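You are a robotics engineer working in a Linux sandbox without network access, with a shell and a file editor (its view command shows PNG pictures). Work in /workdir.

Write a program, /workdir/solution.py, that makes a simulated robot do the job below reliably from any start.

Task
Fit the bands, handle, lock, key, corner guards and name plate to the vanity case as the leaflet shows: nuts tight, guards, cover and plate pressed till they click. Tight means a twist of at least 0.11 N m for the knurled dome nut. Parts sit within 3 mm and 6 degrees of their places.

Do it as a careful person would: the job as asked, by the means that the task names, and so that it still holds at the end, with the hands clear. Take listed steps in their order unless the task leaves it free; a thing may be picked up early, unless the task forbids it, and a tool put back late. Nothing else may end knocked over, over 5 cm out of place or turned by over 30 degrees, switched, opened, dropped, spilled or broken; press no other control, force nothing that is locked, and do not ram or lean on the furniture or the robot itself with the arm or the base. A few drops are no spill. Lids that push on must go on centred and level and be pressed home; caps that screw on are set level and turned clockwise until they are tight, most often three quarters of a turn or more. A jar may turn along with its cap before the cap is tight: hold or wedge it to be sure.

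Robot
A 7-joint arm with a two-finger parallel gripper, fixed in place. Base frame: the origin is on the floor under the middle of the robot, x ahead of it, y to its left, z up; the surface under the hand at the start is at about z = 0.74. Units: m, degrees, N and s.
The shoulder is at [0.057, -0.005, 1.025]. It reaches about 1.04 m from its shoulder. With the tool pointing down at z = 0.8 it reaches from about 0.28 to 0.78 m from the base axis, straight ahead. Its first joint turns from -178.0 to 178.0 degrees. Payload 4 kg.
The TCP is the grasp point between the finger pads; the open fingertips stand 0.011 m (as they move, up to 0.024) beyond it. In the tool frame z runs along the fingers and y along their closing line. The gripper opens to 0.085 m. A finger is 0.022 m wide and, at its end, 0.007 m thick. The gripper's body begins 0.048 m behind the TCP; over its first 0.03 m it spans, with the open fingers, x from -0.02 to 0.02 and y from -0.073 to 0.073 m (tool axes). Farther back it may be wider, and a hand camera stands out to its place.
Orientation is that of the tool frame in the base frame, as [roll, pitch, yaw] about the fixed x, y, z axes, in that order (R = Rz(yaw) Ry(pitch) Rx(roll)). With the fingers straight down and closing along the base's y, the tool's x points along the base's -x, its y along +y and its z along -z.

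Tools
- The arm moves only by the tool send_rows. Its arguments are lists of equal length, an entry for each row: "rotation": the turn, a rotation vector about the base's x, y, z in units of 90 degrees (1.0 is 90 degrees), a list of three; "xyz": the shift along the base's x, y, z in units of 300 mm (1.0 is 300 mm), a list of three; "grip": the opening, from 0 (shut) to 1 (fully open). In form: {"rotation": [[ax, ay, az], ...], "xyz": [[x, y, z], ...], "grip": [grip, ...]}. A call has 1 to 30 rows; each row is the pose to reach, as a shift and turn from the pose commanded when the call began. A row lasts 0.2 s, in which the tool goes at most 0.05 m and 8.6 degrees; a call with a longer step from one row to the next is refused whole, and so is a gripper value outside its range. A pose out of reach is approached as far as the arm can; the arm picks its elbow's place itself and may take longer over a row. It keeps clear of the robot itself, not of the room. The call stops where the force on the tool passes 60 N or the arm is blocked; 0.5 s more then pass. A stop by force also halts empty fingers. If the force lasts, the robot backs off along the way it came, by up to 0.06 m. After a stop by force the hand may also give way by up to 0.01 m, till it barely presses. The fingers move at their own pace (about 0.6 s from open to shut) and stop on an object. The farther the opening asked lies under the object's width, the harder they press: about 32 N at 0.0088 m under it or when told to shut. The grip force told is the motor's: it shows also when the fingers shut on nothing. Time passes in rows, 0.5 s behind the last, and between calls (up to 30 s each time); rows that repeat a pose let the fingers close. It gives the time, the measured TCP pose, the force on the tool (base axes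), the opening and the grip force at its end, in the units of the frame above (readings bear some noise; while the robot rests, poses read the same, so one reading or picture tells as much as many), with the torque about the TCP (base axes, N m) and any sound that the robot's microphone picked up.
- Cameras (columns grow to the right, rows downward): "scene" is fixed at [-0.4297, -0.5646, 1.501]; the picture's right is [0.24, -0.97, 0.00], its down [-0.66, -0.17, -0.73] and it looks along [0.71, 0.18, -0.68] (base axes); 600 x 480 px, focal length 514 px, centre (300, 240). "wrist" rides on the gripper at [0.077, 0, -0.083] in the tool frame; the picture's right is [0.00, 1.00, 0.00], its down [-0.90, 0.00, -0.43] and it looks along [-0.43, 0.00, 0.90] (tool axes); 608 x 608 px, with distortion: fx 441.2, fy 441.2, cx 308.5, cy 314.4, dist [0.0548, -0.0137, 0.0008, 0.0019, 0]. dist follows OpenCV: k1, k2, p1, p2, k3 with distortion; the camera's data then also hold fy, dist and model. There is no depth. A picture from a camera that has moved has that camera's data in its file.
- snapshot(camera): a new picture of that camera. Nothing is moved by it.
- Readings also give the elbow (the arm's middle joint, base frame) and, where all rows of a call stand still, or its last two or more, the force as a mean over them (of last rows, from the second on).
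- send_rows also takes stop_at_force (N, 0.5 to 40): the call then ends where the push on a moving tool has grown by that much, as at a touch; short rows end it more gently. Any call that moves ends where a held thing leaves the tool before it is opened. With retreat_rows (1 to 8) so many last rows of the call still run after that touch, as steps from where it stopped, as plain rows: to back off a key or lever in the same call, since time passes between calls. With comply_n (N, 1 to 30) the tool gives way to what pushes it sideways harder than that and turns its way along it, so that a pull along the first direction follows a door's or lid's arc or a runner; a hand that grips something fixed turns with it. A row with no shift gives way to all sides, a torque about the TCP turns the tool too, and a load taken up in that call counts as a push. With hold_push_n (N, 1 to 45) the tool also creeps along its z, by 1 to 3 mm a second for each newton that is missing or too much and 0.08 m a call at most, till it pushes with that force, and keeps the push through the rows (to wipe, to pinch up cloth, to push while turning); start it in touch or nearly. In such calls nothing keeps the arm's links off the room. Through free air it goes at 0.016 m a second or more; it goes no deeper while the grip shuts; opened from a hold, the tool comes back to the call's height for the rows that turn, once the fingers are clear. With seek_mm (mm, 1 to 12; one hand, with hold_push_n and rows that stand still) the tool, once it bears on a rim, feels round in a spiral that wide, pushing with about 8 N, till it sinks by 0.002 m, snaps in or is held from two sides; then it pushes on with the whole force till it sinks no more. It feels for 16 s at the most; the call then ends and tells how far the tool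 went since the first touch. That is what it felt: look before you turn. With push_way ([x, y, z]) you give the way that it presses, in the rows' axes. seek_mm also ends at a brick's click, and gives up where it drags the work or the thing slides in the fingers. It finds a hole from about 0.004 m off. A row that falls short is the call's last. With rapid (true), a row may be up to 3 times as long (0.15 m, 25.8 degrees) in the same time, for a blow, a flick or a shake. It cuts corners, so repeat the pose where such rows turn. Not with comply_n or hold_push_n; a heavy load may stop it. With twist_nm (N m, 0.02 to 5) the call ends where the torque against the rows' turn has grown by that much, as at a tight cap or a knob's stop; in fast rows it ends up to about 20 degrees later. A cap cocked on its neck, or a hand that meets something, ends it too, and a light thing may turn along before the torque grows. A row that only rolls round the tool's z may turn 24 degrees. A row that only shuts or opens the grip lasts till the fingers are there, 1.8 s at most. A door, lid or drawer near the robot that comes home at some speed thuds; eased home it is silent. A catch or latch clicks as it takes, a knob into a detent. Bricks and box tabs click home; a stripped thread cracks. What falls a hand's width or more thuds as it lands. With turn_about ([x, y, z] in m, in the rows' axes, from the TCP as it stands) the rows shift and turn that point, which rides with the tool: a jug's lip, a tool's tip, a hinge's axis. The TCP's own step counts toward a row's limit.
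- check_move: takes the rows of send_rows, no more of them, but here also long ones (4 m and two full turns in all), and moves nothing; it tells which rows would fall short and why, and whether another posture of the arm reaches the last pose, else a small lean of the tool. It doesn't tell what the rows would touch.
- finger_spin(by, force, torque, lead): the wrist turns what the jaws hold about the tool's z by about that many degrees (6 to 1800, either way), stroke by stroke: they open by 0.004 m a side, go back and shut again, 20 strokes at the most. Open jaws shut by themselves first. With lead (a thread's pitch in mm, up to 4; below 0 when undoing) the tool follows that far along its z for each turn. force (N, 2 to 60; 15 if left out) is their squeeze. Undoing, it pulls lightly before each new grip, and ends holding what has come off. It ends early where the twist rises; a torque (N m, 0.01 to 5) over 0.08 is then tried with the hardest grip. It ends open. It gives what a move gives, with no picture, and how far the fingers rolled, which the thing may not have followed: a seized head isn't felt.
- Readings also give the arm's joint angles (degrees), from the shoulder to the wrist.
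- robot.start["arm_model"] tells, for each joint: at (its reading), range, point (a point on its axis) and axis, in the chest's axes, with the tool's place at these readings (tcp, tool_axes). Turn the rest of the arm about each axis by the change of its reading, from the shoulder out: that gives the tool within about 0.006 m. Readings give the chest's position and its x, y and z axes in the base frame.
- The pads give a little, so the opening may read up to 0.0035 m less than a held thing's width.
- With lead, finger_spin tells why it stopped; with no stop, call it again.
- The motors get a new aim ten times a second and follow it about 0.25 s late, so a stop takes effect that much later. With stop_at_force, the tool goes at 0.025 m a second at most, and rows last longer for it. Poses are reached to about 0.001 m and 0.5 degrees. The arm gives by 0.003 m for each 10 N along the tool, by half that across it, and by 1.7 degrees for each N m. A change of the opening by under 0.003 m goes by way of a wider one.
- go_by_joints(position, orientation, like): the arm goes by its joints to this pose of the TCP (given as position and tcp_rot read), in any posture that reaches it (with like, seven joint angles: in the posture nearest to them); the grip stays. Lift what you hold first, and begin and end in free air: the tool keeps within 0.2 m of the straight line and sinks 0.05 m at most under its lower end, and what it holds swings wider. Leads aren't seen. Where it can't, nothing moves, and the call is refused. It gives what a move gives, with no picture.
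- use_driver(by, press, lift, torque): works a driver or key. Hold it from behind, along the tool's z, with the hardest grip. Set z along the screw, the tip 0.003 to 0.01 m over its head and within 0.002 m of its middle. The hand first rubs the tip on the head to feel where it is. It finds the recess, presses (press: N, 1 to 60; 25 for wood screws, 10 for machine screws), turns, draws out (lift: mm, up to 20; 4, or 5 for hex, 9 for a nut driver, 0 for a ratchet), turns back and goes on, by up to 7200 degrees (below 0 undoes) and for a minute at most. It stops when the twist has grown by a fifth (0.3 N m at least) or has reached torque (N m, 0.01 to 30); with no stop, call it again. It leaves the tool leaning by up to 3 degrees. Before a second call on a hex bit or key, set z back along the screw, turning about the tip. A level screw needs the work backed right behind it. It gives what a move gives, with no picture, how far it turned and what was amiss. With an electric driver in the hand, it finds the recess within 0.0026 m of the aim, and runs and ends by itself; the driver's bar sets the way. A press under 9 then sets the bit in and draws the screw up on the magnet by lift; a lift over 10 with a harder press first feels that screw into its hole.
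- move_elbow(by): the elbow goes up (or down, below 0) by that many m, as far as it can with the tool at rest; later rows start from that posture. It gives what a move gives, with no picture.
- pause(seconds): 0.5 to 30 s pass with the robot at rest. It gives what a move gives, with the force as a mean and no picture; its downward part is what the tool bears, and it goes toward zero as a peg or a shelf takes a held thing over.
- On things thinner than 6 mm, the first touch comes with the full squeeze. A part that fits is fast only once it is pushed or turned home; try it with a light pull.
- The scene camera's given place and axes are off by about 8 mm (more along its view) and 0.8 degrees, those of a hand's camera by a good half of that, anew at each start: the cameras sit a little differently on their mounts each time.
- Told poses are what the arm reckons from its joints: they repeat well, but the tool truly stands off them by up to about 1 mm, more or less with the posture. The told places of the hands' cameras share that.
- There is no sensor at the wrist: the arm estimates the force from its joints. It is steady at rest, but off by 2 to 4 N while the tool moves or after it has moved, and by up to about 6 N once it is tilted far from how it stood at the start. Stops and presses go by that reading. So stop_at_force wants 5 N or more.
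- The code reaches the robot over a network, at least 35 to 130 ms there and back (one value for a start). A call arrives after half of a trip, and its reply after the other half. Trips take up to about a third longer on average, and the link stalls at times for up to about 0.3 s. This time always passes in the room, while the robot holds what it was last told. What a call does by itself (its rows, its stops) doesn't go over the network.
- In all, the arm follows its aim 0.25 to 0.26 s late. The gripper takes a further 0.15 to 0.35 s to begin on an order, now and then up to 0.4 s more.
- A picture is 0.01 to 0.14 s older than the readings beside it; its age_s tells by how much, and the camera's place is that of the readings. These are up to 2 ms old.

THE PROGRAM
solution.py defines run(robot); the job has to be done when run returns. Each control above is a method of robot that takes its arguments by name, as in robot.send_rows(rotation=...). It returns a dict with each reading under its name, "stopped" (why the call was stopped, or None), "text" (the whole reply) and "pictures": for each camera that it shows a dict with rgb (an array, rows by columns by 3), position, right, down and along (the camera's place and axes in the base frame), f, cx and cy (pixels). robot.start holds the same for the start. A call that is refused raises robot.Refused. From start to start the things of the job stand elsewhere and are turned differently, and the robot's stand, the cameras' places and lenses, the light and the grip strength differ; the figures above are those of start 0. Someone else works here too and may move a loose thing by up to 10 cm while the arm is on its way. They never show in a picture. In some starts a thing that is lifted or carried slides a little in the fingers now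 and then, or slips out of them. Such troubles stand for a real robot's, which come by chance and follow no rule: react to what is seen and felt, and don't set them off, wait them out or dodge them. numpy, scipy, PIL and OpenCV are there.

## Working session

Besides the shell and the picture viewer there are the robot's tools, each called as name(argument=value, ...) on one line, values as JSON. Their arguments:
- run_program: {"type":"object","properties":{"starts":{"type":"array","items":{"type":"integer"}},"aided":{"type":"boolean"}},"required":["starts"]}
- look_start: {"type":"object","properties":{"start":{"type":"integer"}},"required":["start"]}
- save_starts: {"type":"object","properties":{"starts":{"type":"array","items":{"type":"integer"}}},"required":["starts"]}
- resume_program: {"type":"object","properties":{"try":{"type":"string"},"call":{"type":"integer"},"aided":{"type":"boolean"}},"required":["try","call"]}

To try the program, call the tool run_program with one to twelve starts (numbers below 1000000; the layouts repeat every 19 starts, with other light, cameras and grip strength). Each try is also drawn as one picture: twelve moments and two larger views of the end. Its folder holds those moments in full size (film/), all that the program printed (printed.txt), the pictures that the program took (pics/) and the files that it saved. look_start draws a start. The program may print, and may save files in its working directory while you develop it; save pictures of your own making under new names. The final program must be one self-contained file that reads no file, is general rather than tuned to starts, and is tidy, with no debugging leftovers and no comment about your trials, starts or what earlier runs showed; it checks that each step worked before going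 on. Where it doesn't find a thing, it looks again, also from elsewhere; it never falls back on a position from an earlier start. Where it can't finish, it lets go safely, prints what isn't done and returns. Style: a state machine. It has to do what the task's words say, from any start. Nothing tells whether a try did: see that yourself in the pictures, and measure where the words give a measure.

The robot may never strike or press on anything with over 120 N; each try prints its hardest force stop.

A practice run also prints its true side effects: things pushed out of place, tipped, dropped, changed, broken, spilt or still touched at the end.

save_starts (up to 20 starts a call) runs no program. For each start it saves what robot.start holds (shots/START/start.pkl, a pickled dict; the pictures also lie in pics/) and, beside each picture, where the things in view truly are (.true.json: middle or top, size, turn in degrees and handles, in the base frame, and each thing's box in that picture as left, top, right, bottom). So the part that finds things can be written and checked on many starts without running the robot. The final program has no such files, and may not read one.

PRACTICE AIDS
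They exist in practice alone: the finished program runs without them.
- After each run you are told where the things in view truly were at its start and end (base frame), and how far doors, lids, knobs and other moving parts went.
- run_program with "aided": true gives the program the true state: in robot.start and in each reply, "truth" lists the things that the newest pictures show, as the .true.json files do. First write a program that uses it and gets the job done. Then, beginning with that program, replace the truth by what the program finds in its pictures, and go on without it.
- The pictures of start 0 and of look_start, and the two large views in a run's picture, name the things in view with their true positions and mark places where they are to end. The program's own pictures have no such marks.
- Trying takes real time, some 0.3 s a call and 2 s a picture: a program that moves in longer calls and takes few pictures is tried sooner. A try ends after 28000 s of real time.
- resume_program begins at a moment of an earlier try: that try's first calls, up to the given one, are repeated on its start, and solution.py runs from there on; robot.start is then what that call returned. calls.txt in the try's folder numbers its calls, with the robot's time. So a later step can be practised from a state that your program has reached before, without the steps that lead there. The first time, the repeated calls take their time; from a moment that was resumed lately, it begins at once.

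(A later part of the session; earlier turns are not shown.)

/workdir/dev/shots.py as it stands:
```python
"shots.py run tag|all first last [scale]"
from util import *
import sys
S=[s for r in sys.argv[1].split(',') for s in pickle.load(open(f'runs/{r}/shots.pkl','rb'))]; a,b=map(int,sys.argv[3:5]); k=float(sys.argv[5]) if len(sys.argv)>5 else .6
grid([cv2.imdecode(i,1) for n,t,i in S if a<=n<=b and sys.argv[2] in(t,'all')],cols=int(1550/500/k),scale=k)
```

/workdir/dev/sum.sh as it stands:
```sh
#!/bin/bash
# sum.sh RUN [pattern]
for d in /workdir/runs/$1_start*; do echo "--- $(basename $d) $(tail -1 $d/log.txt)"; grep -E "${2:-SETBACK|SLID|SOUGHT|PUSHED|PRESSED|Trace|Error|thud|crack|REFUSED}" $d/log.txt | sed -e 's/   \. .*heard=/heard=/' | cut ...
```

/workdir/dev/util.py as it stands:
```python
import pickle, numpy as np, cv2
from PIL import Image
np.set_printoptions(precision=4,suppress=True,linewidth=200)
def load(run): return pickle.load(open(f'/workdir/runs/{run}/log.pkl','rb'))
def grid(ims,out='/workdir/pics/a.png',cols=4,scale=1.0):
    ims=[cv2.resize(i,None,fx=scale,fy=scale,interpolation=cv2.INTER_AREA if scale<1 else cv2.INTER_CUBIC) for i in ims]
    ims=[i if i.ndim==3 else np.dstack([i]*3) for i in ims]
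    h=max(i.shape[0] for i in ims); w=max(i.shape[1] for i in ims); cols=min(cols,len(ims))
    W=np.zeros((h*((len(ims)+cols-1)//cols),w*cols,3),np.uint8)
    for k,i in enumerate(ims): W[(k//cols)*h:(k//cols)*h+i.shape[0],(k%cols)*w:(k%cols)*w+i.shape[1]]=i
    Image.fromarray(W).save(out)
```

run_program(starts=[0,1,2,3,4,9,10,13], aided=true)

```text
start 0: the program ran to its end; ended at 1820 s after 891 calls; force stops 0; side effects: none; picture: runs/020_start0/film.png
truly, at the start (base frame, m): red vanity case middle [0.362, -0.481, 0.794], turned 133.0 degrees; tan leather band middle [0.578, -0.041, 0.76], turned -134.0 degrees; tan leather band middle [0.536, -0.084, 0.76], turned -134.0 degrees; tan leather handle middle [0.523, -0.237, 0.776], turned -94.0 degrees; brass handle bridge middle [0.408, -0.174, 0.755], turned 136.0 degrees; brass handle bridge middle [0.541, -0.404, 0.746], turned -10.0 degrees; steel lock barrel middle [0.184, -0.348, 0.75], turned 37.0 degrees; small case key middle [0.035, -0.657, 0.767], turned -135.0 degrees; steel handle saddle middle [0.638, -0.175, 0.762], turned -134.0 degrees; steel handle saddle middle [0.676, -0.135, 0.762], turned -134.0 degrees; brass corner guard middle [0.062, -0.728, 0.758], turned 48.0 degrees; brass corner guard middle [0.045, -0.56, 0.758], turned -107.0 degrees; knurled dome nut middle [0.225, -0.315, 0.748], turned -155.0 degrees; knurled dome nut middle [0.335, -0.631, 0.748], turned -154.0 degrees; knurled dome nut middle [0.268, -0.81, 0.748], turned -62.0 degrees; knurled dome nut middle [0.219, -0.504, 0.748], turned 176.0 degrees
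truly, at the end (base frame, m): red vanity case middle [0.364, -0.479, 0.794], turned 133.0 degrees; tan leather band middle [0.316, -0.428, 0.827], turned -46.0 degrees; tan leather band middle [0.413, -0.53, 0.827], turned -47.0 degrees; tan leather handle middle [0.364, -0.478, 0.856], turned -47.0 degrees; brass handle bridge middle [0.412, -0.531, 0.843], turned 133.0 degrees; brass handle bridge middle [0.315, -0.428, 0.843], turned -48.0 degrees; steel lock barrel middle [0.405, -0.441, 0.835], turned 133.0 degrees; small case key middle [0.406, -0.44, 0.853], turned -47.0 degrees; steel handle saddle middle [0.412, -0.53, 0.833], turned -47.0 degrees; steel handle saddle middle [0.317, -0.427, 0.833], turned -46.0 degrees; brass corner guard middle [0.217, -0.428, 0.823], turned 133.0 degrees; brass corner guard middle [0.405, -0.629, 0.823], turned -137.0 degrees; knurled dome nut middle [0.432, -0.511, 0.849], turned 43.0 degrees; knurled dome nut middle [0.296, -0.447, 0.849], turned -61.0 degrees; knurled dome nut middle [0.336, -0.409, 0.849], turned -12.0 degrees; knurled dome nut middle [0.391, -0.549, 0.849], turned 63.0 degrees

start 1: the program ran to its end; ended at 534 s after 336 calls; force stops 0; side effects: none; picture: runs/020_start1/film.png
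truly, at the start (base frame, m): red vanity case middle [0.451, -0.451, 0.794], turned -135.0 degrees; tan leather band middle [0.699, -0.07, 0.76], turned -131.0 degrees; tan leather band middle [0.659, -0.115, 0.76], turned -131.0 degrees; tan leather handle middle [0.294, -0.24, 0.764], turned -20.0 degrees; brass handle bridge middle [0.765, -0.308, 0.755], turned 67.0 degrees; brass handle bridge middle [0.531, -0.127, 0.756], turned -114.0 degrees; steel lock barrel middle [0.006, -0.735, 0.75], turned -77.0 degrees; small case key middle [0.07, -0.621, 0.767], turned -135.0 degrees; steel handle saddle middle [0.765, -0.201, 0.762], turned -131.0 degrees; steel handle saddle middle [0.801, -0.159, 0.762], turned -131.0 degrees; brass corner guard middle [0.21, -0.417, 0.749], turned -165.0 degrees; brass corner guard middle [0.19, -0.544, 0.758], turned 123.0 degrees; knurled dome nut middle [0.253, -0.382, 0.748], turned -157.0 degrees; knurled dome nut middle [0.354, -0.809, 0.748], turned 77.0 degrees; knurled dome nut middle [-0.051, -0.627, 0.748], turned 147.0 degrees; knurled dome nut middle [0.064, -0.584, 0.757], turned 48.0 degrees
truly, at the end (base frame, m): red vanity case middle [0.451, -0.451, 0.794], turned -135.0 degrees; tan leather handle middle [0.294, -0.24, 0.764], turned -20.0 degrees; steel lock barrel middle [0.006, -0.735, 0.75], turned -77.0 degrees; small case key middle [0.07, -0.621, 0.767], turned -135.0 degrees; steel handle saddle middle [0.801, -0.159, 0.762], turned -131.0 degrees; brass corner guard middle [0.13, -0.53, 0.758], turned -135.0 degrees; knurled dome nut middle [0.253, -0.382, 0.748], turned -157.0 degrees; knurled dome nut middle [0.354, -0.809, 0.748], turned 77.0 degrees; knurled dome nut middle [-0.051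, -0.627, 0.748], turned 147.0 degrees; knurled dome nut middle [0.064, -0.584, 0.757], turned 48.0 degrees; name plate middle [0.2, -0.578, 0.761], turned -135.0 degrees; brass corner guard middle [0.303, -0.497, 0.823], turned 135.0 degrees; brass corner guard middle [0.497, -0.302, 0.823], turned 45.0 degrees; brass lock cover middle [0.234, -0.656, 0.756], turned -53.0 degrees; brass fittings board middle [0.13, -0.575, 0.755], turned -135.0 degrees
Giving up: there is no way to take the corner guard.
Not done: corner guard, band, band, saddle, saddle, handle, bridge, bridge, nut, nut, nut, nut, lock barrel, name plate, lock cover, key

start 2: the program ran to its end; ended at 1589 s after 773 calls; force stops 0; side effects: none; picture: runs/020_start2/film.png
truly, at the start (base frame, m): red vanity case middle [0.522, -0.38, 0.794], turned -135.0 degrees; tan leather band middle [0.655, 0.084, 0.76], turned -131.0 degrees; tan leather band middle [0.616, 0.039, 0.76], turned -131.0 degrees; tan leather handle middle [0.47, -0.098, 0.77], turned 35.0 degrees; brass handle bridge middle [0.728, -0.195, 0.746], turned 121.0 degrees; brass handle bridge middle [0.491, -0.206, 0.746], turned 170.0 degrees; steel lock barrel middle [0.274, -0.23, 0.75], turned 76.0 degrees; steel handle saddle middle [0.722, -0.046, 0.762], turned -131.0 degrees; steel handle saddle middle [0.758, -0.004, 0.762], turned -131.0 degrees; brass corner guard middle [0.267, -0.54, 0.758], turned -57.0 degrees; brass corner guard middle [0.167, -0.66, 0.749], turned 96.0 degrees; knurled dome nut middle [0.169, -0.536, 0.757], turned -146.0 degrees; knurled dome nut middle [0.081, -0.516, 0.757], turned 6.0 degrees; knurled dome nut middle [0.195, -0.443, 0.757], turned -97.0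 degrees; knurled dome nut middle [0.147, -0.471, 0.757], turned -15.0 degrees; name plate middle [0.251, -0.483, 0.761], turned -133.0 degrees
truly, at the end (base frame, m): red vanity case middle [0.52, -0.378, 0.794], turned -135.0 degrees; tan leather band middle [0.569, -0.328, 0.827], turned -135.0 degrees; tan leather band middle [0.471, -0.428, 0.827], turned -135.0 degrees; tan leather handle middle [0.521, -0.379, 0.856], turned -135.0 degrees; brass handle bridge middle [0.472, -0.428, 0.843], turned -136.0 degrees; brass handle bridge middle [0.571, -0.328, 0.843], turned -135.0 degrees; steel lock barrel middle [0.48, -0.339, 0.835], turned 45.0 degrees; small case key middle [0.48, -0.339, 0.853], turned -135.0 degrees; steel handle saddle middle [0.571, -0.329, 0.833], turned -135.0 degrees; steel handle saddle middle [0.472, -0.427, 0.833], turned -135.0 degrees; brass corner guard middle [0.669, -0.332, 0.823], turned -45.0 degrees; brass corner guard middle [0.474, -0.526, 0.823], turned -135.0 degrees; knurled dome nut middle [0.55, -0.309, 0.849], turned 84.0 degrees; knurled dome nut middle [0.451, -0.408, 0.849], turned -114.0 degrees; knurled dome nut middle [0.589, -0.348, 0.849], turned 101.0 degrees; knurled dome nut middle [0.491, -0.447, 0.849], turned -52.0 degrees

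start 3: the program ran to its end; ended at 107 s after 55 calls; force stops 0; side effects: none; picture: runs/020_start3/film.png
truly, at the start (base frame, m): red vanity case middle [0.524, 0.002, 0.794], turned 10.0 degrees; tan leather band middle [0.387, 0.405, 0.76], turned -91.0 degrees; tan leather band middle [0.386, 0.345, 0.76], turned -91.0 degrees; tan leather handle middle [0.645, 0.259, 0.764], turned 77.0 degrees; brass handle bridge middle [0.458, 0.199, 0.76], turned -101.0 degrees; brass handle bridge middle [0.258, 0.199, 0.746], turned -175.0 degrees; steel lock barrel middle [0.382, -0.33, 0.759], turned -98.0 degrees; small case key middle [0.439, -0.34, 0.767], turned -90.0 degrees; steel handle saddle middle [0.522, 0.348, 0.762], turned -91.0 degrees; steel handle saddle middle [0.523, 0.403, 0.762], turned -91.0 degrees; brass corner guard middle [0.287, -0.231, 0.753], turned 128.0 degrees; brass corner guard middle [0.283, -0.026, 0.749], turned 144.0 degrees; knurled dome nut middle [0.325, -0.433, 0.748], turned -6.0 degrees; knurled dome nut middle [0.705, -0.191, 0.748], turned -74.0 degrees; knurled dome nut middle [0.527, -0.368, 0.757], turned 28.0 degrees; knurled dome nut middle [0.642, -0.163, 0.748], turned 146.0 degrees
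truly, at the end (base frame, m): red vanity case middle [0.524, 0.002, 0.794], turned 10.0 degrees; tan leather band middle [0.387, 0.405, 0.76], turned -91.0 degrees; tan leather band middle [0.386, 0.345, 0.76], turned -91.0 degrees; tan leather handle middle [0.645, 0.259, 0.764], turned 77.0 degrees; brass handle bridge middle [0.458, 0.199, 0.76], turned -101.0 degrees; brass handle bridge middle [0.258, 0.199, 0.746], turned -175.0 degrees; steel lock barrel middle [0.382, -0.33, 0.759], turned -98.0 degrees; small case key middle [0.439, -0.34, 0.767], turned -90.0 degrees; steel handle saddle middle [0.522, 0.348, 0.762], turned -91.0 degrees; steel handle saddle middle [0.523, 0.403, 0.762], turned -91.0 degrees; brass corner guard middle [0.287, -0.231, 0.753], turned 128.0 degrees; brass corner guard middle [0.283, -0.026, 0.749], turned 144.0 degrees; knurled dome nut middle [0.325, -0.433, 0.748], turned -6.0 degrees; knurled dome nut middle [0.705, -0.191, 0.748], turned -74.0 degrees; knurled dome nut middle [0.527, -0.368, 0.757], turned 28.0 degrees; knurled dome nut middle [0.642, -0.163, 0.748], turned 146.0 degrees
Giving up: there is no free way for the hand.
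Not done: corner guard, corner guard, corner guard, corner guard, band, band, saddle, saddle, handle, bridge, bridge, nut, nut, nut, nut, lock barrel, name plate, lock cover, key

start 4: the program ran to its end; ended at 2020 s after 946 calls; force stops 0; side effects: none; picture: runs/020_start4/film.png
truly, at the start (base frame, m): red vanity case middle [0.428, -0.512, 0.794], turned -129.0 degrees; tan leather band middle [0.626, -0.059, 0.76], turned -136.0 degrees; tan leather band middle [0.583, -0.101, 0.76], turned -136.0 degrees; tan leather handle middle [0.674, -0.267, 0.774], turned -34.0 degrees; brass handle bridge middle [0.32, -0.186, 0.746], turned 169.0 degrees; brass handle bridge middle [0.434, -0.283, 0.746], turned 72.0 degrees; steel lock barrel middle [0.056, -0.838, 0.75], turned -78.0 degrees; small case key middle [0.025, -0.662, 0.767], turned -132.0 degrees; steel handle saddle middle [0.682, -0.195, 0.762], turned -136.0 degrees; steel handle saddle middle [0.721, -0.156, 0.762], turned -136.0 degrees; brass corner guard middle [0.266, -0.715, 0.749], turned 163.0 degrees; brass corner guard middle [0.215, -0.356, 0.749], turned -109.0 degrees; knurled dome nut middle [0.127, -0.69, 0.757], turned 130.0 degrees; knurled dome nut middle [0.191, -0.457, 0.748], turned -27.0 degrees; knurled dome nut middle [0.152, -0.756, 0.757], turned 104.0 degrees; knurled dome nut middle [0.257, -0.415, 0.748], turned 140.0 degrees
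truly, at the end (base frame, m): red vanity case middle [0.425, -0.508, 0.794], turned -129.0 degrees; tan leather band middle [0.469, -0.454, 0.827], turned -129.0 degrees; tan leather band middle [0.381, -0.562, 0.827], turned -129.0 degrees; tan leather handle middle [0.425, -0.509, 0.856], turned 51.0 degrees; brass handle bridge middle [0.382, -0.562, 0.843], turned -129.0 degrees; brass handle bridge middle [0.47, -0.454, 0.843], turned -130.0 degrees; steel lock barrel middle [0.381, -0.473, 0.835], turned -129.0 degrees; small case key middle [0.38, -0.472, 0.853], turned 51.0 degrees; steel handle saddle middle [0.47, -0.455, 0.833], turned -129.0 degrees; steel handle saddle middle [0.381, -0.563, 0.833], turned -130.0 degrees; brass corner guard middle [0.282, -0.569, 0.823], turned 141.0 degrees; brass corner guard middle [0.456, -0.356, 0.823], turned 51.0 degrees; knurled dome nut middle [0.359, -0.545, 0.849], turned 61.0 degrees; knurled dome nut middle [0.491, -0.472, 0.849], turned 165.0 degrees; knurled dome nut middle [0.402, -0.58, 0.849], turned -151.0 degrees; knurled dome nut middle [0.448, -0.436, 0.849], turned -8.0 degrees

start 9: the program ran to its end; ended at 1898 s after 933 calls; force stops 0; side effects: none; picture: runs/020_start9/film.png
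truly, at the start (base frame, m): red vanity case middle [0.458, 0.171, 0.794], turned 20.0 degrees; tan leather band middle [0.38, 0.62, 0.76], turned -89.0 degrees; tan leather band middle [0.381, 0.56, 0.76], turned -89.0 degrees; tan leather handle middle [0.626, 0.528, 0.764], turned -95.0 degrees; brass handle bridge middle [0.429, 0.339, 0.746], turned -102.0 degrees; brass handle bridge middle [0.598, 0.382, 0.746], turned 147.0 degrees; steel lock barrel middle [0.673, 0.241, 0.75], turned 96.0 degrees; small case key middle [0.425, -0.201, 0.767], turned -94.0 degrees; steel handle saddle middle [0.517, 0.567, 0.762], turned -89.0 degrees; steel handle saddle middle [0.516, 0.622, 0.762], turned -89.0 degrees; brass corner guard middle [0.374, -0.272, 0.75], turned 17.0 degrees; brass corner guard middle [0.547, -0.305, 0.756], turned -62.0 degrees; knurled dome nut middle [0.72, 0.027, 0.748], turned 167.0 degrees; knurled dome nut middle [0.322, -0.233, 0.757], turned -17.0 degrees; knurled dome nut middle [0.451, -0.278, 0.749], turned 128.0 degrees; knurled dome nut middle [0.439, -0.327, 0.748], turned 141.0 degrees
truly, at the end (base frame, m): red vanity case middle [0.459, 0.169, 0.794], turned 20.0 degrees; tan leather band middle [0.394, 0.145, 0.827], turned -160.0 degrees; tan leather band middle [0.525, 0.193, 0.827], turned -160.0 degrees; tan leather handle middle [0.459, 0.17, 0.856], turned 19.0 degrees; brass handle bridge middle [0.393, 0.146, 0.843], turned -162.0 degrees; brass handle bridge middle [0.525, 0.194, 0.843], turned 20.0 degrees; steel lock barrel middle [0.479, 0.116, 0.835], turned 20.0 degrees; small case key middle [0.479, 0.116, 0.853], turned 20.0 degrees; steel handle saddle middle [0.392, 0.145, 0.833], turned 20.0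 degrees; steel handle saddle middle [0.525, 0.193, 0.833], turned -160.0 degrees; brass corner guard middle [0.563, 0.284, 0.823], turned 20.0 degrees; brass corner guard middle [0.305, 0.19, 0.823], turned 110.0 degrees; knurled dome nut middle [0.403, 0.119, 0.849], turned -127.0 degrees; knurled dome nut middle [0.515, 0.219, 0.849], turned 67.0 degrees; knurled dome nut middle [0.534, 0.167, 0.849], turned -138.0 degrees; knurled dome nut middle [0.384, 0.171, 0.849], turned 129.0 degrees

start 10: the program ran to its end; ended at 332 s after 184 calls; force stops 0; side effects: none; picture: runs/020_start10/film.png
truly, at the start (base frame, m): red vanity case middle [0.416, -0.416, 0.794], turned -135.0 degrees; tan leather band middle [0.602, 0.013, 0.76], turned -123.0 degrees; tan leather band middle [0.569, -0.037, 0.76], turned -123.0 degrees; tan leather handle middle [0.419, -0.062, 0.752], turned 40.0 degrees; brass handle bridge middle [0.591, -0.216, 0.764], turned 173.0 degrees; brass handle bridge middle [0.266, -0.172, 0.746], turned -134.0 degrees; steel lock barrel middle [0.289, -0.362, 0.75], turned -144.0 degrees; small case key middle [0.042, -0.58, 0.767], turned -132.0 degrees; steel handle saddle middle [0.686, -0.107, 0.762], turned -123.0 degrees; steel handle saddle middle [0.716, -0.061, 0.762], turned -123.0 degrees; brass corner guard middle [0.193, -0.161, 0.749], turned -117.0 degrees; brass corner guard middle [0.315, -0.551, 0.756], turned 82.0 degrees; knurled dome nut middle [0.204, -0.466, 0.757], turned -70.0 degrees; knurled dome nut middle [-0.001, -0.419, 0.757], turned 136.0 degrees; knurled dome nut middle [0.004, -0.702, 0.748], turned 61.0 degrees; knurled dome nut middle [0.286, -0.709, 0.748], turned -46.0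 degrees
truly, at the end (base frame, m): red vanity case middle [0.416, -0.416, 0.794], turned -135.0 degrees; tan leather band middle [0.602, 0.013, 0.76], turned -123.0 degrees; tan leather band middle [0.569, -0.037, 0.76], turned -123.0 degrees; tan leather handle middle [0.419, -0.062, 0.752], turned 40.0 degrees; brass handle bridge middle [0.266, -0.172, 0.746], turned -134.0 degrees; steel lock barrel middle [0.289, -0.362, 0.75], turned -144.0 degrees; small case key middle [0.042, -0.58, 0.767], turned -132.0 degrees; steel handle saddle middle [0.686, -0.107, 0.762], turned -123.0 degrees; steel handle saddle middle [0.716, -0.061, 0.762], turned -123.0 degrees; brass corner guard middle [0.267, -0.462, 0.823], turned 136.0 degrees; brass corner guard middle [0.315, -0.551, 0.756], turned 82.0 degrees; knurled dome nut middle [0.204, -0.466, 0.757], turned -70.0 degrees; knurled dome nut middle [-0.001, -0.419, 0.757], turned 136.0 degrees; knurled dome nut middle [0.004, -0.702, 0.748], turned 61.0 degrees; knurled dome nut middle [0.286, -0.709, 0.748], turned -46.0 degrees; name plate middle [0.168, -0.538, 0.761], turned -132.0 degrees
Giving up: there is no way to take the corner guard.
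Not done: corner guard, band, band, saddle, saddle, handle, bridge, bridge, nut, nut, nut, nut, lock barrel, name plate, lock cover, key

start 13: the program ran to its end; ended at 270 s after 159 calls; force stops 0; side effects: none; picture: runs/020_start13/film.png
truly, at the start (base frame, m): red vanity case middle [0.421, -0.372, 0.794], turned -58.0 degrees; tan leather band middle [0.618, -0.009, 0.76], turned -144.0 degrees; tan leather band middle [0.57, -0.044, 0.76], turned -144.0 degrees; tan leather handle middle [0.728, -0.257, 0.764], turned 45.0 degrees; brass handle bridge middle [0.802, -0.036, 0.746], turned 170.0 degrees; brass handle bridge middle [0.452, -0.173, 0.746], turned -139.0 degrees; steel lock barrel middle [0.153, -0.306, 0.75], turned -61.0 degrees; small case key middle [0.106, -0.593, 0.767], turned -136.0 degrees; steel handle saddle middle [0.654, -0.151, 0.762], turned -144.0 degrees; steel handle saddle middle [0.699, -0.118, 0.762], turned -144.0 degrees; brass corner guard middle [0.299, -0.428, 0.755], turned 36.0 degrees; brass corner guard middle [0.32, -0.617, 0.753], turned -90.0 degrees; knurled dome nut middle [0.195, -0.695, 0.757], turned 175.0 degrees; knurled dome nut middle [0.47, -0.711, 0.748], turned 13.0 degrees; knurled dome nut middle [0.32, -0.797, 0.748], turned 129.0 degrees; knurled dome nut middle [0.438, -0.749, 0.748], turned -15.0 degrees
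truly, at the end (base frame, m): red vanity case middle [0.421, -0.373, 0.794], turned -58.0 degrees; tan leather band middle [0.618, -0.009, 0.76], turned -144.0 degrees; tan leather band middle [0.57, -0.044, 0.76], turned -144.0 degrees; tan leather handle middle [0.728, -0.257, 0.764], turned 45.0 degrees; brass handle bridge middle [0.802, -0.036, 0.746], turned 170.0 degrees; brass handle bridge middle [0.452, -0.173, 0.746], turned -139.0 degrees; steel lock barrel middle [0.153, -0.306, 0.75], turned -61.0 degrees; small case key middle [0.106, -0.593, 0.767], turned -136.0 degrees; steel handle saddle middle [0.654, -0.151, 0.762], turned -144.0 degrees; steel handle saddle middle [0.699, -0.118, 0.762], turned -144.0 degrees; brass corner guard middle [0.302, -0.422, 0.755], turned 38.0 degrees; brass corner guard middle [0.433, -0.527, 0.823], turned -148.0 degrees; knurled dome nut middle [0.195, -0.695, 0.757], turned 175.0 degrees; knurled dome nut middle [0.47, -0.711, 0.748], turned 13.0 degrees; knurled dome nut middle [0.32, -0.797, 0.748], turned 129.0 degrees; knurled dome nut middle [0.438, -0.749, 0.748], turned -15.0 degrees
Giving up: there is no free way for the hand.
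Not done: corner guard, band, band, saddle, saddle, handle, bridge, bridge, nut, nut, nut, nut, lock barrel, name plate, lock cover, key
```

```bash
cd /workdir; cp -r src /workdir/src_020; dev/sum.sh 020 | awk '{k=$3 $4 $5 $6 $7 $8; if(k!=p) print; p=k}'
```

```text
--- 020_start0 891 1820s cpu 148.874 mem (258 3035)
194 355s SETBACK ALIGN corner guard the case has been moved
830 1736s SOUGHT lock cover [0.12 -0.67 -1.03 | -0.6 0.1 -0.2] 1 stopped in row 4: it sank and bears again, or is held from two si
840 1749s SETBACK INSPECT key the key is not where it was
--- 020_start1 336 534s cpu 120.249 mem (254 2711)
146 272s SETBACK PICK corner guard the fingers have missed the corner guard
183 332s SETBACK PICK corner guard the part has slipped out of the fingers
305 492s SETBACK PLAN corner guard there is no way to take the corner guard
--- 020_start10 184 332s cpu 128.961 mem (254 2520)
136 247s SETBACK PLAN corner guard there is no way to take the corner guard
--- 020_start13 159 270s cpu 93.175 mem (255 2367)
58 128s PUSHED 10 0.277 1
122 225s SETBACK PICK corner guard the fingers have missed the corner guard
143 256s SETBACK INSPECT corner guard there is no free way for the hand
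--- 020_start2 773 1589s cpu 131.270 mem (254 2865)
239 412s SETBACK PICK saddle the part has slipped out of the fingers
291 507s SOUGHT handle [-0.91 0.29 -0.52 | 0.3 -0.6 -0.1] 0 
431 810s SETBACK PICK nut the nut has been moved
585 1222s SETBACK INSPECT nut the nut is not where it was
707 1495s SLID name plate
737 1537s SOUGHT lock cover [-0.13 0.35 -1.49 | 0.5 -0.1 -0.0] 1 stopped in row 4: it sank and bears again, or is held from two si
761 1572s SOUGHT key [-0.18 0.22 0.32 | 0.1 0.1 0.1] 0 stopped in row 4: it sank and bears again, or is held from two sides; the c
--- 020_start3 55 107s cpu 79.719 mem (254 2206)
36 91s SETBACK INSPECT corner guard there is no free way for the hand
--- 020_start4 945 2020s cpu 148.194 mem (254 3465)
47 110s heard=thud
47 110s SETBACK ALIGN corner guard the part has slipped out of the fingers
49 113s SETBACK SEARCH corner guard the arm has fallen short of its aim
110 207s    REFUSED go_by_joints it found no way there; nothing moved
122 236s SETBACK ALIGN corner guard the corner guard cannot be fitted as it is held
123 238s SETBACK ALIGN corner guard the place is out of reach
216 412s SETBACK ALIGN corner guard the corner guard cannot be fitted as it is held
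217 413s SETBACK ALIGN corner guard the place is out of reach
274 536s SOUGHT band [0.09 -0.27 4.73 | -0.4 0.0 0.3] 0 
292 562s heard=thud
292 562s SETBACK ALIGN band the part has slipped out of the fingers
294 565s SETBACK SEARCH band the arm has fallen short of its aim
728 1526s SOUGHT nut [0.40 0.20 7.75 | -0.0 -0.3 -0.5] 0 
832 1798s PUSHED 10 -0.342 0
834 1800s PUSHED 18 -0.342 0
865 1862s SOUGHT lock cover [0.40 -0.48 -1.57 | -0.2 -0.1 0.1] 1 stopped in row 4: it sank and bears again, or is held from two si
876 1877s SETBACK PICK key the key has been moved
901 1947s SOUGHT key [0.13 -0.72 0.04 | 0.7 0.4 0.1] 0 
--- 020_start9 933 1898s cpu 146.678 mem (256 3249)
97 196s SETBACK PICK corner guard the fingers have missed the corner guard
128 244s SETBACK INSPECT corner guard the corner guard is not where it was
250 455s SETBACK ALIGN saddle the saddle cannot be fitted as it is held
302 543s SETBACK ALIGN saddle there is no free way for the hand
365 655s SOUGHT handle [-2.44 -1.11 -1.10 | -0.2 -0.0 0.2] 0 
374 668s SETBACK VERIFY handle the handle does not sit in its place
669 1310s SLID nut
669 1310s SETBACK INSERT nut the nut does not go in
673 1315s SETBACK ALIGN nut the nut cannot be fitted as it is held
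```

View /workdir/runs/020_start2/film.png

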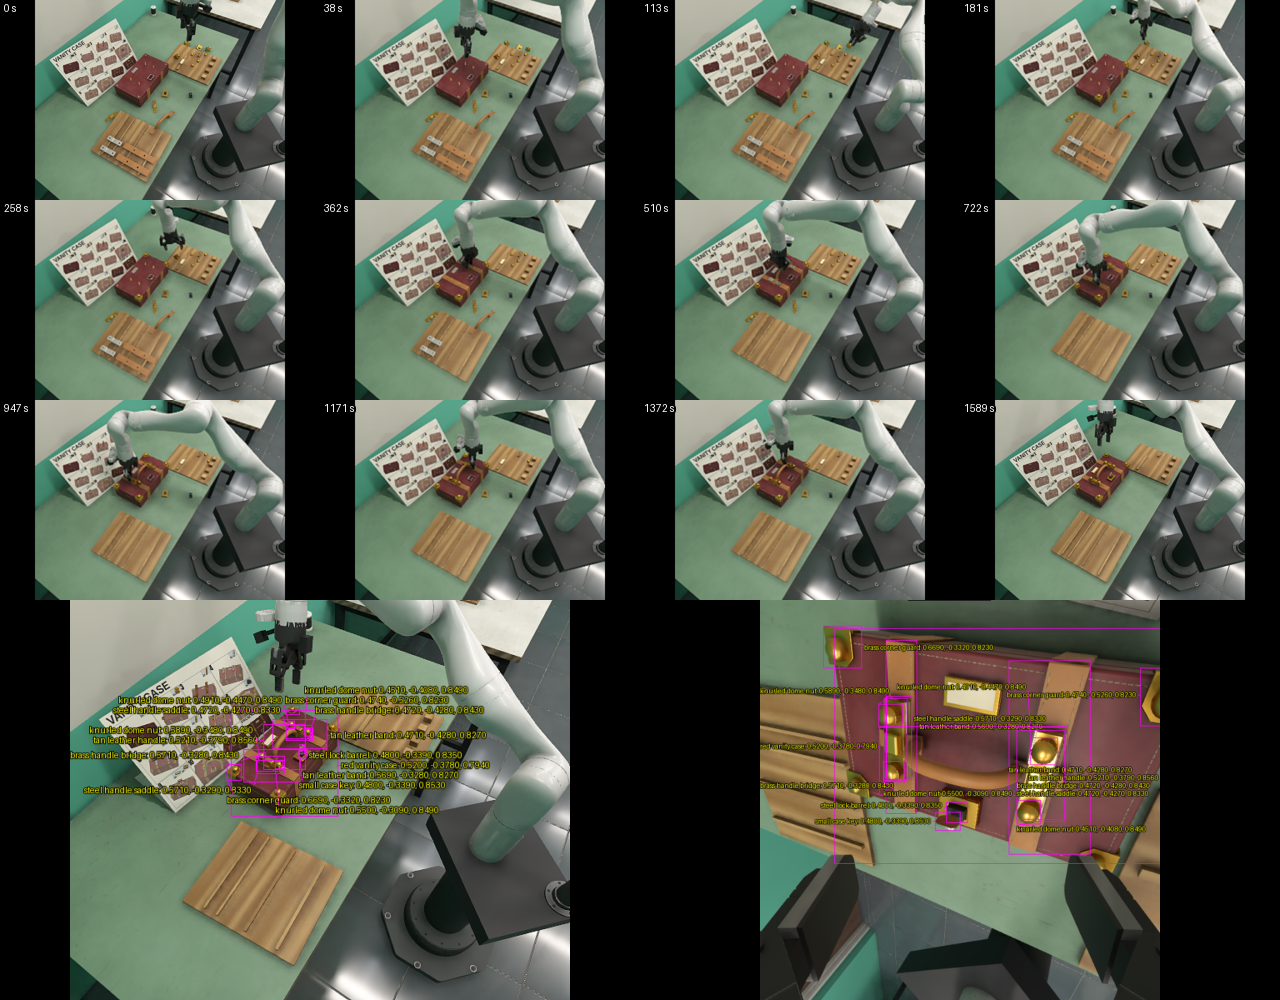

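```bash
cd /workdir
cat > dev/L.sh <<'E'
#!/bin/bash
awk -v a=$2 -v b=$3 '$1+0>=a && $1+0<=b' /workdir/runs/$1/log.txt | grep -vE "${4:-^$}" | sed -e 's/the force on the tool changed.*aske[d]*/touch/' -e "s/'stop_at_force': /saf /" -e "s/, 'push_way': \[0, 0, -1\]//" -e 's/send_rows/rows/' -e 's/ Mz [-0-9.]*//' | cut -c1-${5:-190}
E
chmod +x dev/L.sh; dev/L.sh 020_start1 125 312 '   \.|refine|==|mem'
```

```text
125 238s held Fit(0.69 357 [619.3 -405.4 846.7 y-44.8 t0.6]) [-0.43 -0.27 0.49 | -0.7 -0.1 -0.5] alt 0.916 0.873 [-1.93 -0.17 2.27 | -0.1 -0.4 -0.0]
125 238s case Fit(0.94 873 [450.7 -451.0 824.8 y-135.1 t0.0]) [0.03 0.14 0.01 | -0.0 -0.0 -0.0]
127 243s lowered corner guard [0.63 0.68 -0.30 | 0.0 -0.1 -0.1] 1 stopped in row 13: t
130 245s case Fit(0.79 919 [450.9 -450.9 824.9 y-135.1 t0.0]) [-0.28 0.06 0.06 | 0.0 0.0 -0.0]
130 245s fitted corner guard Fit(0.81 326 [616.6 -405.4 824.0 y-45.7 t0.1]) [-0.23 -0.50 0.20 | 0.1 0.1 -0.6]
138 256s match corner guard Fit(0.86 884 [177.7 -543.7 770.9 y122.7 t44.0])
138 256s grasp corner guard 19 [-10.7 -12.0 30.0 y-150.0 t150.0] 31.000 2.777 None [151.4 -534.5 770.9 y-74.9 t42.2]
143 268s before grasp Fit(0.77 1347 [177.2 -543.3 770.3 y122.7 t42.2]) (0.816 462.253)
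145 270s at grasp [0.51 1.50 -3.86 | -0.2 0.2 0.1]
146 272s SETBACK PICK corner guard the fingers have missed the corner guard
154 282s match corner guard Fit(0.82 921 [175.8 -545.3 770.2 y114.3 t43.5])
154 282s grasp corner guard 19 [-8.0 -8.0 28.9 y45.0 t138.0] 31.000 3.065 None [141.8 -542.1 770.9 y-134.9 t42.2]
159 295s before grasp Fit(0.74 1483 [175.5 -545.5 770.4 y114.5 t42.2]) (0.804 555.275)
161 298s at grasp [-0.15 -0.50 -3.44 | 0.1 -0.2 -0.3]
167 310s held Fit(0.78 664 [142.0 -542.7 806.4 y-135.5 t42.5]) [0.64 -0.09 0.00 | -1.8 0.3 0.9] alt 0.905 0.836 [0.62 -0.09 0.02 | -1.8 0.5 0.9]
176 321s match corner guard Fit(0.86 874 [142.4 -542.4 769.9 y-133.6 t41.1])
176 321s grasp corner guard 19 [-9.6 -9.6 29.6 y45.0 t144.0] 31.000 2.813 None [141.8 -542.1 770.9 y-134.9 t42.2]
179 326s before grasp Fit(0.78 1428 [142.2 -542.2 770.2 y-134.5 t42.2]) (0.793 550.062)
181 328s at grasp [-0.45 -0.17 -0.16 | 0.0 -0.2 -0.0]
183 332s SETBACK PICK corner guard the part has slipped out of the fingers
191 342s stock 
195 349s match corner guard Fit(0.80 913 [141.1 -540.6 770.3 y-136.6 t41.3])
195 349s grasp corner guard 19 [-9.6 -9.6 29.6 y45.0 t144.0] 31.000 2.840 None [131.6 -542.1 770.9 y-135.9 t42.2]
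200 360s before grasp Fit(0.73 1462 [141.2 -540.4 770.3 y-136.9 t42.2]) (0.797 550.015)
202 362s at grasp [0.31 0.18 0.21 | 0.1 -0.1 0.0]
206 366s held Fit(0.81 609 [132.3 -541.9 806.0 y-135.0 t42.1]) [-0.19 -0.24 -0.16 | -1.2 0.0 -0.6] alt 0.933 0.865 [-0.21 -0.28 -0.14 | -1.4 0.3 -0.6]
215 377s match corner guard Fit(0.84 876 [131.9 -541.7 770.4 y-135.9 t43.0])
215 377s grasp corner guard 19 [-9.6 -9.6 29.6 y45.0 t144.0] 31.000 2.840 None [131.6 -542.1 770.9 y-135.9 t42.2]
218 382s before grasp Fit(0.74 1434 [131.4 -542.1 770.6 y-135.3 t42.2]) (0.764 552.509)
220 385s at grasp [-0.54 0.13 0.37 | 0.0 -0.2 -0.2]
224 389s held Fit(0.81 603 [132.0 -541.6 806.2 y-135.3 t42.8]) [-0.61 -0.29 0.11 | -1.2 0.3 -0.7] alt 0.932 0.864 [-0.60 -0.29 0.09 | -1.3 0.3 -0.7]
233 400s match corner guard Fit(0.84 881 [131.2 -542.0 770.6 y-137.2 t44.1])
233 400s grasp corner guard 19 [-9.6 -9.6 29.6 y45.0 t144.0] 31.000 2.840 None [131.6 -542.1 770.9 y-135.9 t42.2]
236 405s before grasp Fit(0.78 1429 [131.4 -542.6 769.9 y-135.5 t42.2]) (0.801 548.294)
238 408s at grasp [-0.37 -0.67 0.60 | -0.2 -0.1 0.1]
242 412s held Fit(0.79 617 [132.3 -542.6 806.4 y-135.6 t42.5]) [0.76 -0.25 -0.27 | -0.8 0.4 0.1] alt 0.922 0.853 [0.79 -0.24 -0.33 | -0.8 0.4 0.1]
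251 423s match corner guard Fit(0.86 875 [132.0 -541.8 769.9 y-135.7 t42.8])
251 423s grasp corner guard 19 [-9.6 -9.6 29.6 y45.0 t144.0] 31.000 2.840 None [131.6 -542.1 770.9 y-135.9 t42.2]
254 429s before grasp Fit(0.78 1433 [131.7 -542.1 769.9 y-135.3 t42.2]) (0.788 553.537)
256 432s at grasp [0.02 -0.13 0.95 | -0.1 -0.2 0.1]
260 435s held Fit(0.80 605 [132.1 -542.0 806.0 y-135.7 t42.3]) [-0.22 -0.28 -0.11 | -1.2 0.3 0.0] alt 0.930 0.860 [-0.19 -0.27 -0.18 | -1.2 0.3 0.0]
269 447s match corner guard Fit(0.85 873 [131.9 -542.2 770.0 y-136.2 t43.4])
269 447s grasp corner guard 19 [-9.6 -9.6 29.6 y45.0 t144.0] 31.000 2.840 None [131.6 -542.1 770.9 y-135.9 t42.2]
272 452s before grasp Fit(0.75 1429 [131.6 -542.5 770.1 y-135.0 t42.2]) (0.765 549.295)
274 455s at grasp [-0.40 -0.27 0.50 | -0.1 0.0 0.0]
278 459s held Fit(0.79 614 [132.4 -542.4 806.3 y-136.2 t42.4]) [0.35 -0.27 0.02 | -1.3 0.3 0.3] alt 0.923 0.854 [0.36 -0.27 0.02 | -1.2 0.3 0.3]
287 469s match corner guard Fit(0.84 871 [131.8 -542.4 769.9 y-134.8 t41.6])
287 469s grasp corner guard 19 [-9.6 -9.6 29.6 y45.0 t144.0] 31.000 2.840 None [131.6 -542.1 770.9 y-135.9 t42.2]
290 474s before grasp Fit(0.75 1426 [131.7 -542.2 770.0 y-135.4 t42.2]) (0.780 552.548)
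292 477s at grasp [0.28 0.03 0.83 | -0.1 -0.3 -0.0]
296 481s held Fit(0.79 611 [131.4 -542.6 806.5 y-136.2 t42.4]) [0.30 -0.28 -0.17 | -1.2 0.1 0.1] alt 0.925 0.855 [0.31 -0.28 -0.19 | -1.2 0.1 0.1]
305 492s match corner guard Fit(0.85 880 [131.4 -542.4 770.3 y-135.3 t41.4])
305 492s SETBACK PLAN corner guard there is no way to take the corner guard
310 500s match corner guard Fit(0.82 906 [131.5 -542.3 770.3 y-135.6 t41.5])
310 500s SETBACK PLAN corner guard there is no way to take the corner guard
```

```bash
cd /workdir && ./py dev/shots.py 020_start1 all 130 310 0.3
```

```text
(no output)
```

View /workdir/pics/a.png

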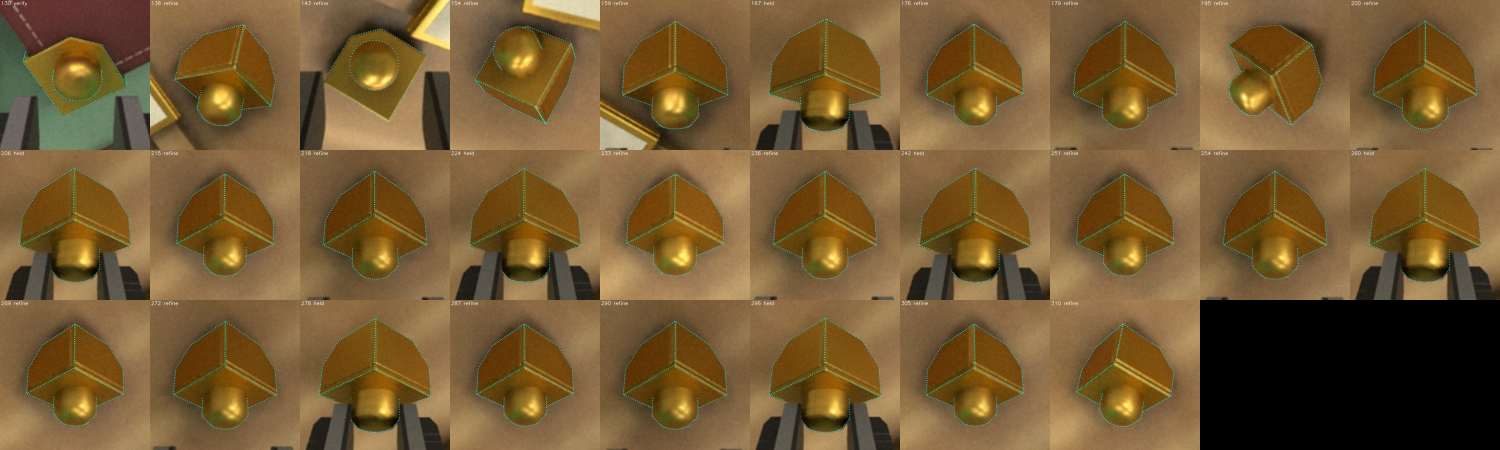

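```bash
cd /workdir && dev/L.sh 020_start1 139 146 'refine|==|mem'; dev/L.sh 020_start1 156 162 'refine|==|mem'; echo; dev/L.sh 020_start3 33 38 'refine|mem|<'; echo;  dev/L.sh 020_start13 110 145 'refine|==|mem'
```

```text
139 260s    . rows 1  w30.9 F [ 0.4 -0.4 -0.2] z849.7 q -69,66,-1,35,10,101,-55 
140 261s    . rows 3  w30.9 F [ 1.6 -0.6 -0.9] z910.6 q -68,64,0,28,10,109,-53 
141 266s    . go_by_joints 0  w30.9 F [ 1.3 -1.2 -0.6] z910.2 q -64,40,0,74,18,65,41 
142 268s    . rows 4  w30.9 F [-0.5  1.8 -0.9] z814.9 q -64,47,1,80,19,53,37 
143 268s before grasp Fit(0.77 1347 [177.2 -543.3 770.3 y122.7 t42.2]) (0.816 462.253)
144 269s    . rows 1  w30.9 F [ 0.3  0.5 -1.3] z799.6 q -65,48,0,81,18,50,38 
145 270s    . rows 5 {saf 8} w31.2 F [0.6 1.1 7.1] z785.6 q -66,49,1,82,18,48,38 
145 270s at grasp [0.51 1.50 -3.86 | -0.2 0.2 0.1]
146 272s    . rows 1  w12.3 F [ 2.7 -1.3  8.7] z790.0 q -65,49,1,82,19,48,37 
146 272s SETBACK PICK corner guard the fingers have missed the corner guard
156 286s    . rows 2  w31.2 F [-0.9 -0.8  0.2] z910.2 q -94,46,-3,66,-19,79,21 
157 294s    . go_by_joints 0  w31.2 F [ 0.6  0.4 -0.4] z910.2 q -73,41,3,70,-2,67,-114 
158 295s    . rows 4  w31.5 F [0.5 0.2 0.7] z818.5 q -74,47,2,77,-2,55,-114 
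159 295s before grasp Fit(0.74 1483 [175.5 -545.5 770.4 y114.5 t42.2]) (0.804 555.275)
160 296s    . rows 1  w31.5 F [1.2 1.7 0.2] z802.8 q -74,49,2,77,-2,53,-114 
161 298s    . rows 5 {saf 8} w31.5 F [-0.6  1.4  6.7] z787.7 q -73,50,3,78,-3,51,-114 
161 298s at grasp [-0.15 -0.50 -3.44 | 0.1 -0.2 -0.3]
162 299s    . rows 1  w18.9 F [-0.3 -0.9  6.3] z788.3 q -73,50,3,78,-3,50,-114 

33 58s    . rows 11  w85.3 F [-0.4 -0.2 -0.4] z1007.3 q -4,16,-15,96,12,63,126 
34 58s calibration Fit(0.94 2166 [526.30 1.49 830.84 | -0.3 -0.4 9.2])
34 58s hand eye [-2.09 -2.15 3.75 | 0.7 0.1 -0.4] [523.06 1.99 825.02 | 0.0 0.1 9.7]
34 58s stock 2 2 17 
34 58s == CHOOSE corner guard
34 58s == INSPECT corner guard
35 91s    . rows 12  w85.3 F [-0.6 -0.5  0.7] z833.8 q 10,26,-24,132,40,47,147 
36 91s SETBACK INSPECT corner guard there is no free way for the hand
36 91s == RECOVER corner guard
37 93s    . pause 0 {'seconds': 0.5} w85.3 F [-0.4  0.   0.4] z833.9 q 10,26,-24,132,40,47,147 
37 93s == CHOOSE corner guard
37 93s == INSPECT corner guard
38 93s SETBACK INSPECT corner guard there is no free way for the hand
38 93s == RECOVER corner guard

110 208s    . rows 3  w23.5 F [-0.9 -0.4  0.9] z887.9 q -65,22,-15,111,6,47,18 
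111 208s case Fit(0.81 937 [420.7 -372.2 825.1 y-57.7 t0.0]) [0.23 0.04 -0.13 | 0.0 -0.0 0.1]
111 208s fitted corner guard Fit(0.87 334 [269.1 -290.9 824.0 y122.1 t0.1]) [-0.21 -0.41 -0.11 | 0.0 0.0 -0.2]
112 211s    . rows 6  w23.5 F [-0.3 -1.1  1.1] z845.0 q -85,44,-13,85,-13,62,23 
113 213s    . rows 1  w85.3 F [ 0.3 -0.9  2.3] z843.7 q -86,44,-13,85,-13,62,24 
115 217s    . rows 14  w85.3 F [-0.3  0.9  0.4] z850.3 q -78,39,-25,92,21,52,75 
116 217s match corner guard Fit(0.76 984 [312.3 -433.4 744.7 y35.0 t130.8])
116 217s grasp corner guard 19 [-32.3 -13.8 -1.3 y-0.0 t48.0] 31.000 10.117 None [165.4 -521.4 752.1 y-134.4 t90.0]
117 220s    . rows 1  w30.9 F [0.5 0.1 0.3] z850.4 q -78,39,-25,92,20,52,75 
118 221s    . rows 2  w30.9 F [-0.2  1.   0.5] z804.5 q -77,43,-24,95,24,46,77 
119 221s before grasp Fit(0.75 1423 [312.2 -433.2 744.2 y36.4 t131.0]) (0.873 479.281)
120 222s    . rows 1  w30.9 F [ 0.2 -1.6  2.3] z787.3 q -76,45,-23,96,25,44,77 
121 224s    . rows 5 {saf 8} w30.9 F [ 0.  -1.2  2.2] z768.9 q -76,47,-23,96,27,41,75 
121 224s at grasp [-0.08 -0.28 0.63 | 0.1 0.2 -0.1]
122 225s    . rows 1  w30.9 F [ 1.  -0.9  1.8] z769.3 q -76,47,-23,96,27,41,75 
122 225s SETBACK PICK corner guard the fingers have missed the corner guard
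123 226s    . pause 0 {'seconds': 0.5} w30.9 F [ 0.9 -0.8  2. ] z769.3 q -76,47,-23,96,27,42,75 
124 228s    . rows 1  w35.4 F [ 0.7 -0.8  1.7] z769.2 q -76,47,-23,96,27,42,75 
125 229s    . rows 4  w35.4 F [ 0.1 -0.5  0. ] z809.6 q -77,43,-25,95,25,47,77 
126 230s    . rows 2  w35.4 F [-0.5 -0.1 -0.1] z852.0 q -78,39,-25,92,21,52,74 
127 231s    . rows 1  w85.3 F [-0.2 -0.2 -0.2] z852.0 q -78,39,-25,92,21,52,74 
129 234s    . rows 8  w85.3 F [ 1.3 -0.6  1. ] z837.4 q -97,45,-27,91,-4,53,61 
130 234s match corner guard Fit(0.76 1001 [313.1 -430.9 744.7 y36.1 t130.8])
130 234s grasp corner guard 19 [-31.7 -8.9 -1.3 y165.0 t48.0] 31.000 10.310 None [171.7 -522.2 752.1 y-104.4 t90.0]
131 237s    . rows 1  w31.3 F [ 1.1 -0.6  0.9] z837.4 q -97,45,-27,91,-4,53,61 
132 238s    . rows 3  w31.3 F [-0.2 -0.8 -0.6] z910.3 q -97,38,-28,87,-6,62,59 
133 246s    . go_by_joints 0  w31.3 F [1.7 0.2 0.1] z910.0 q -60,40,0,74,3,76,-73 
134 247s    . rows 4  w31.3 F [0.6 0.6 1.8] z803.2 q -59,48,0,80,3,62,-75 
135 247s before grasp Fit(0.72 1428 [313.2 -430.8 744.7 y36.9 t131.0]) (0.779 464.829)
136 248s    . rows 1  w31.3 F [-0.1  1.6 -0.6] z786.9 q -59,49,0,82,3,59,-75 
137 250s    . rows 5 {saf 8} w31.3 F [ 0.6 -0.1  0.1] z775.4 q -59,50,0,83,3,57,-75 in row 5: touch
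137 250s SETBACK PICK corner guard the fingers have met something
138 251s    . pause 0 {'seconds': 0.5} w31.3 F [-0.3  0.1  1. ] z775.3 q -59,50,0,83,3,57,-75 
139 252s    . rows 1  w35.4 F [-0.1  0.   0.8] z775.3 q -59,50,0,83,3,57,-75 
140 253s    . rows 4  w35.4 F [1.5 0.6 0.7] z815.0 q -59,47,0,80,3,63,-75 
141 255s    . rows 4  w35.4 F [0.7 0.  0.5] z855.0 q -73,38,-5,92,-14,53,-71 
142 256s    . rows 1  w85.3 F [ 0.6 -0.4  0.7] z855.2 q -73,38,-5,92,-14,53,-71 
143 256s SETBACK INSPECT corner guard there is no free way for the hand
144 258s    . pause 0 {'seconds': 0.5} w85.3 F [ 0.3 -0.7  0.9] z855.2 q -73,38,-5,92,-14,53,-71 
145 259s    . rows 1  w85.3 F [ 0.4 -0.9  0.9] z855.2 q -73,38,-5,92,-14,53,-71 
```

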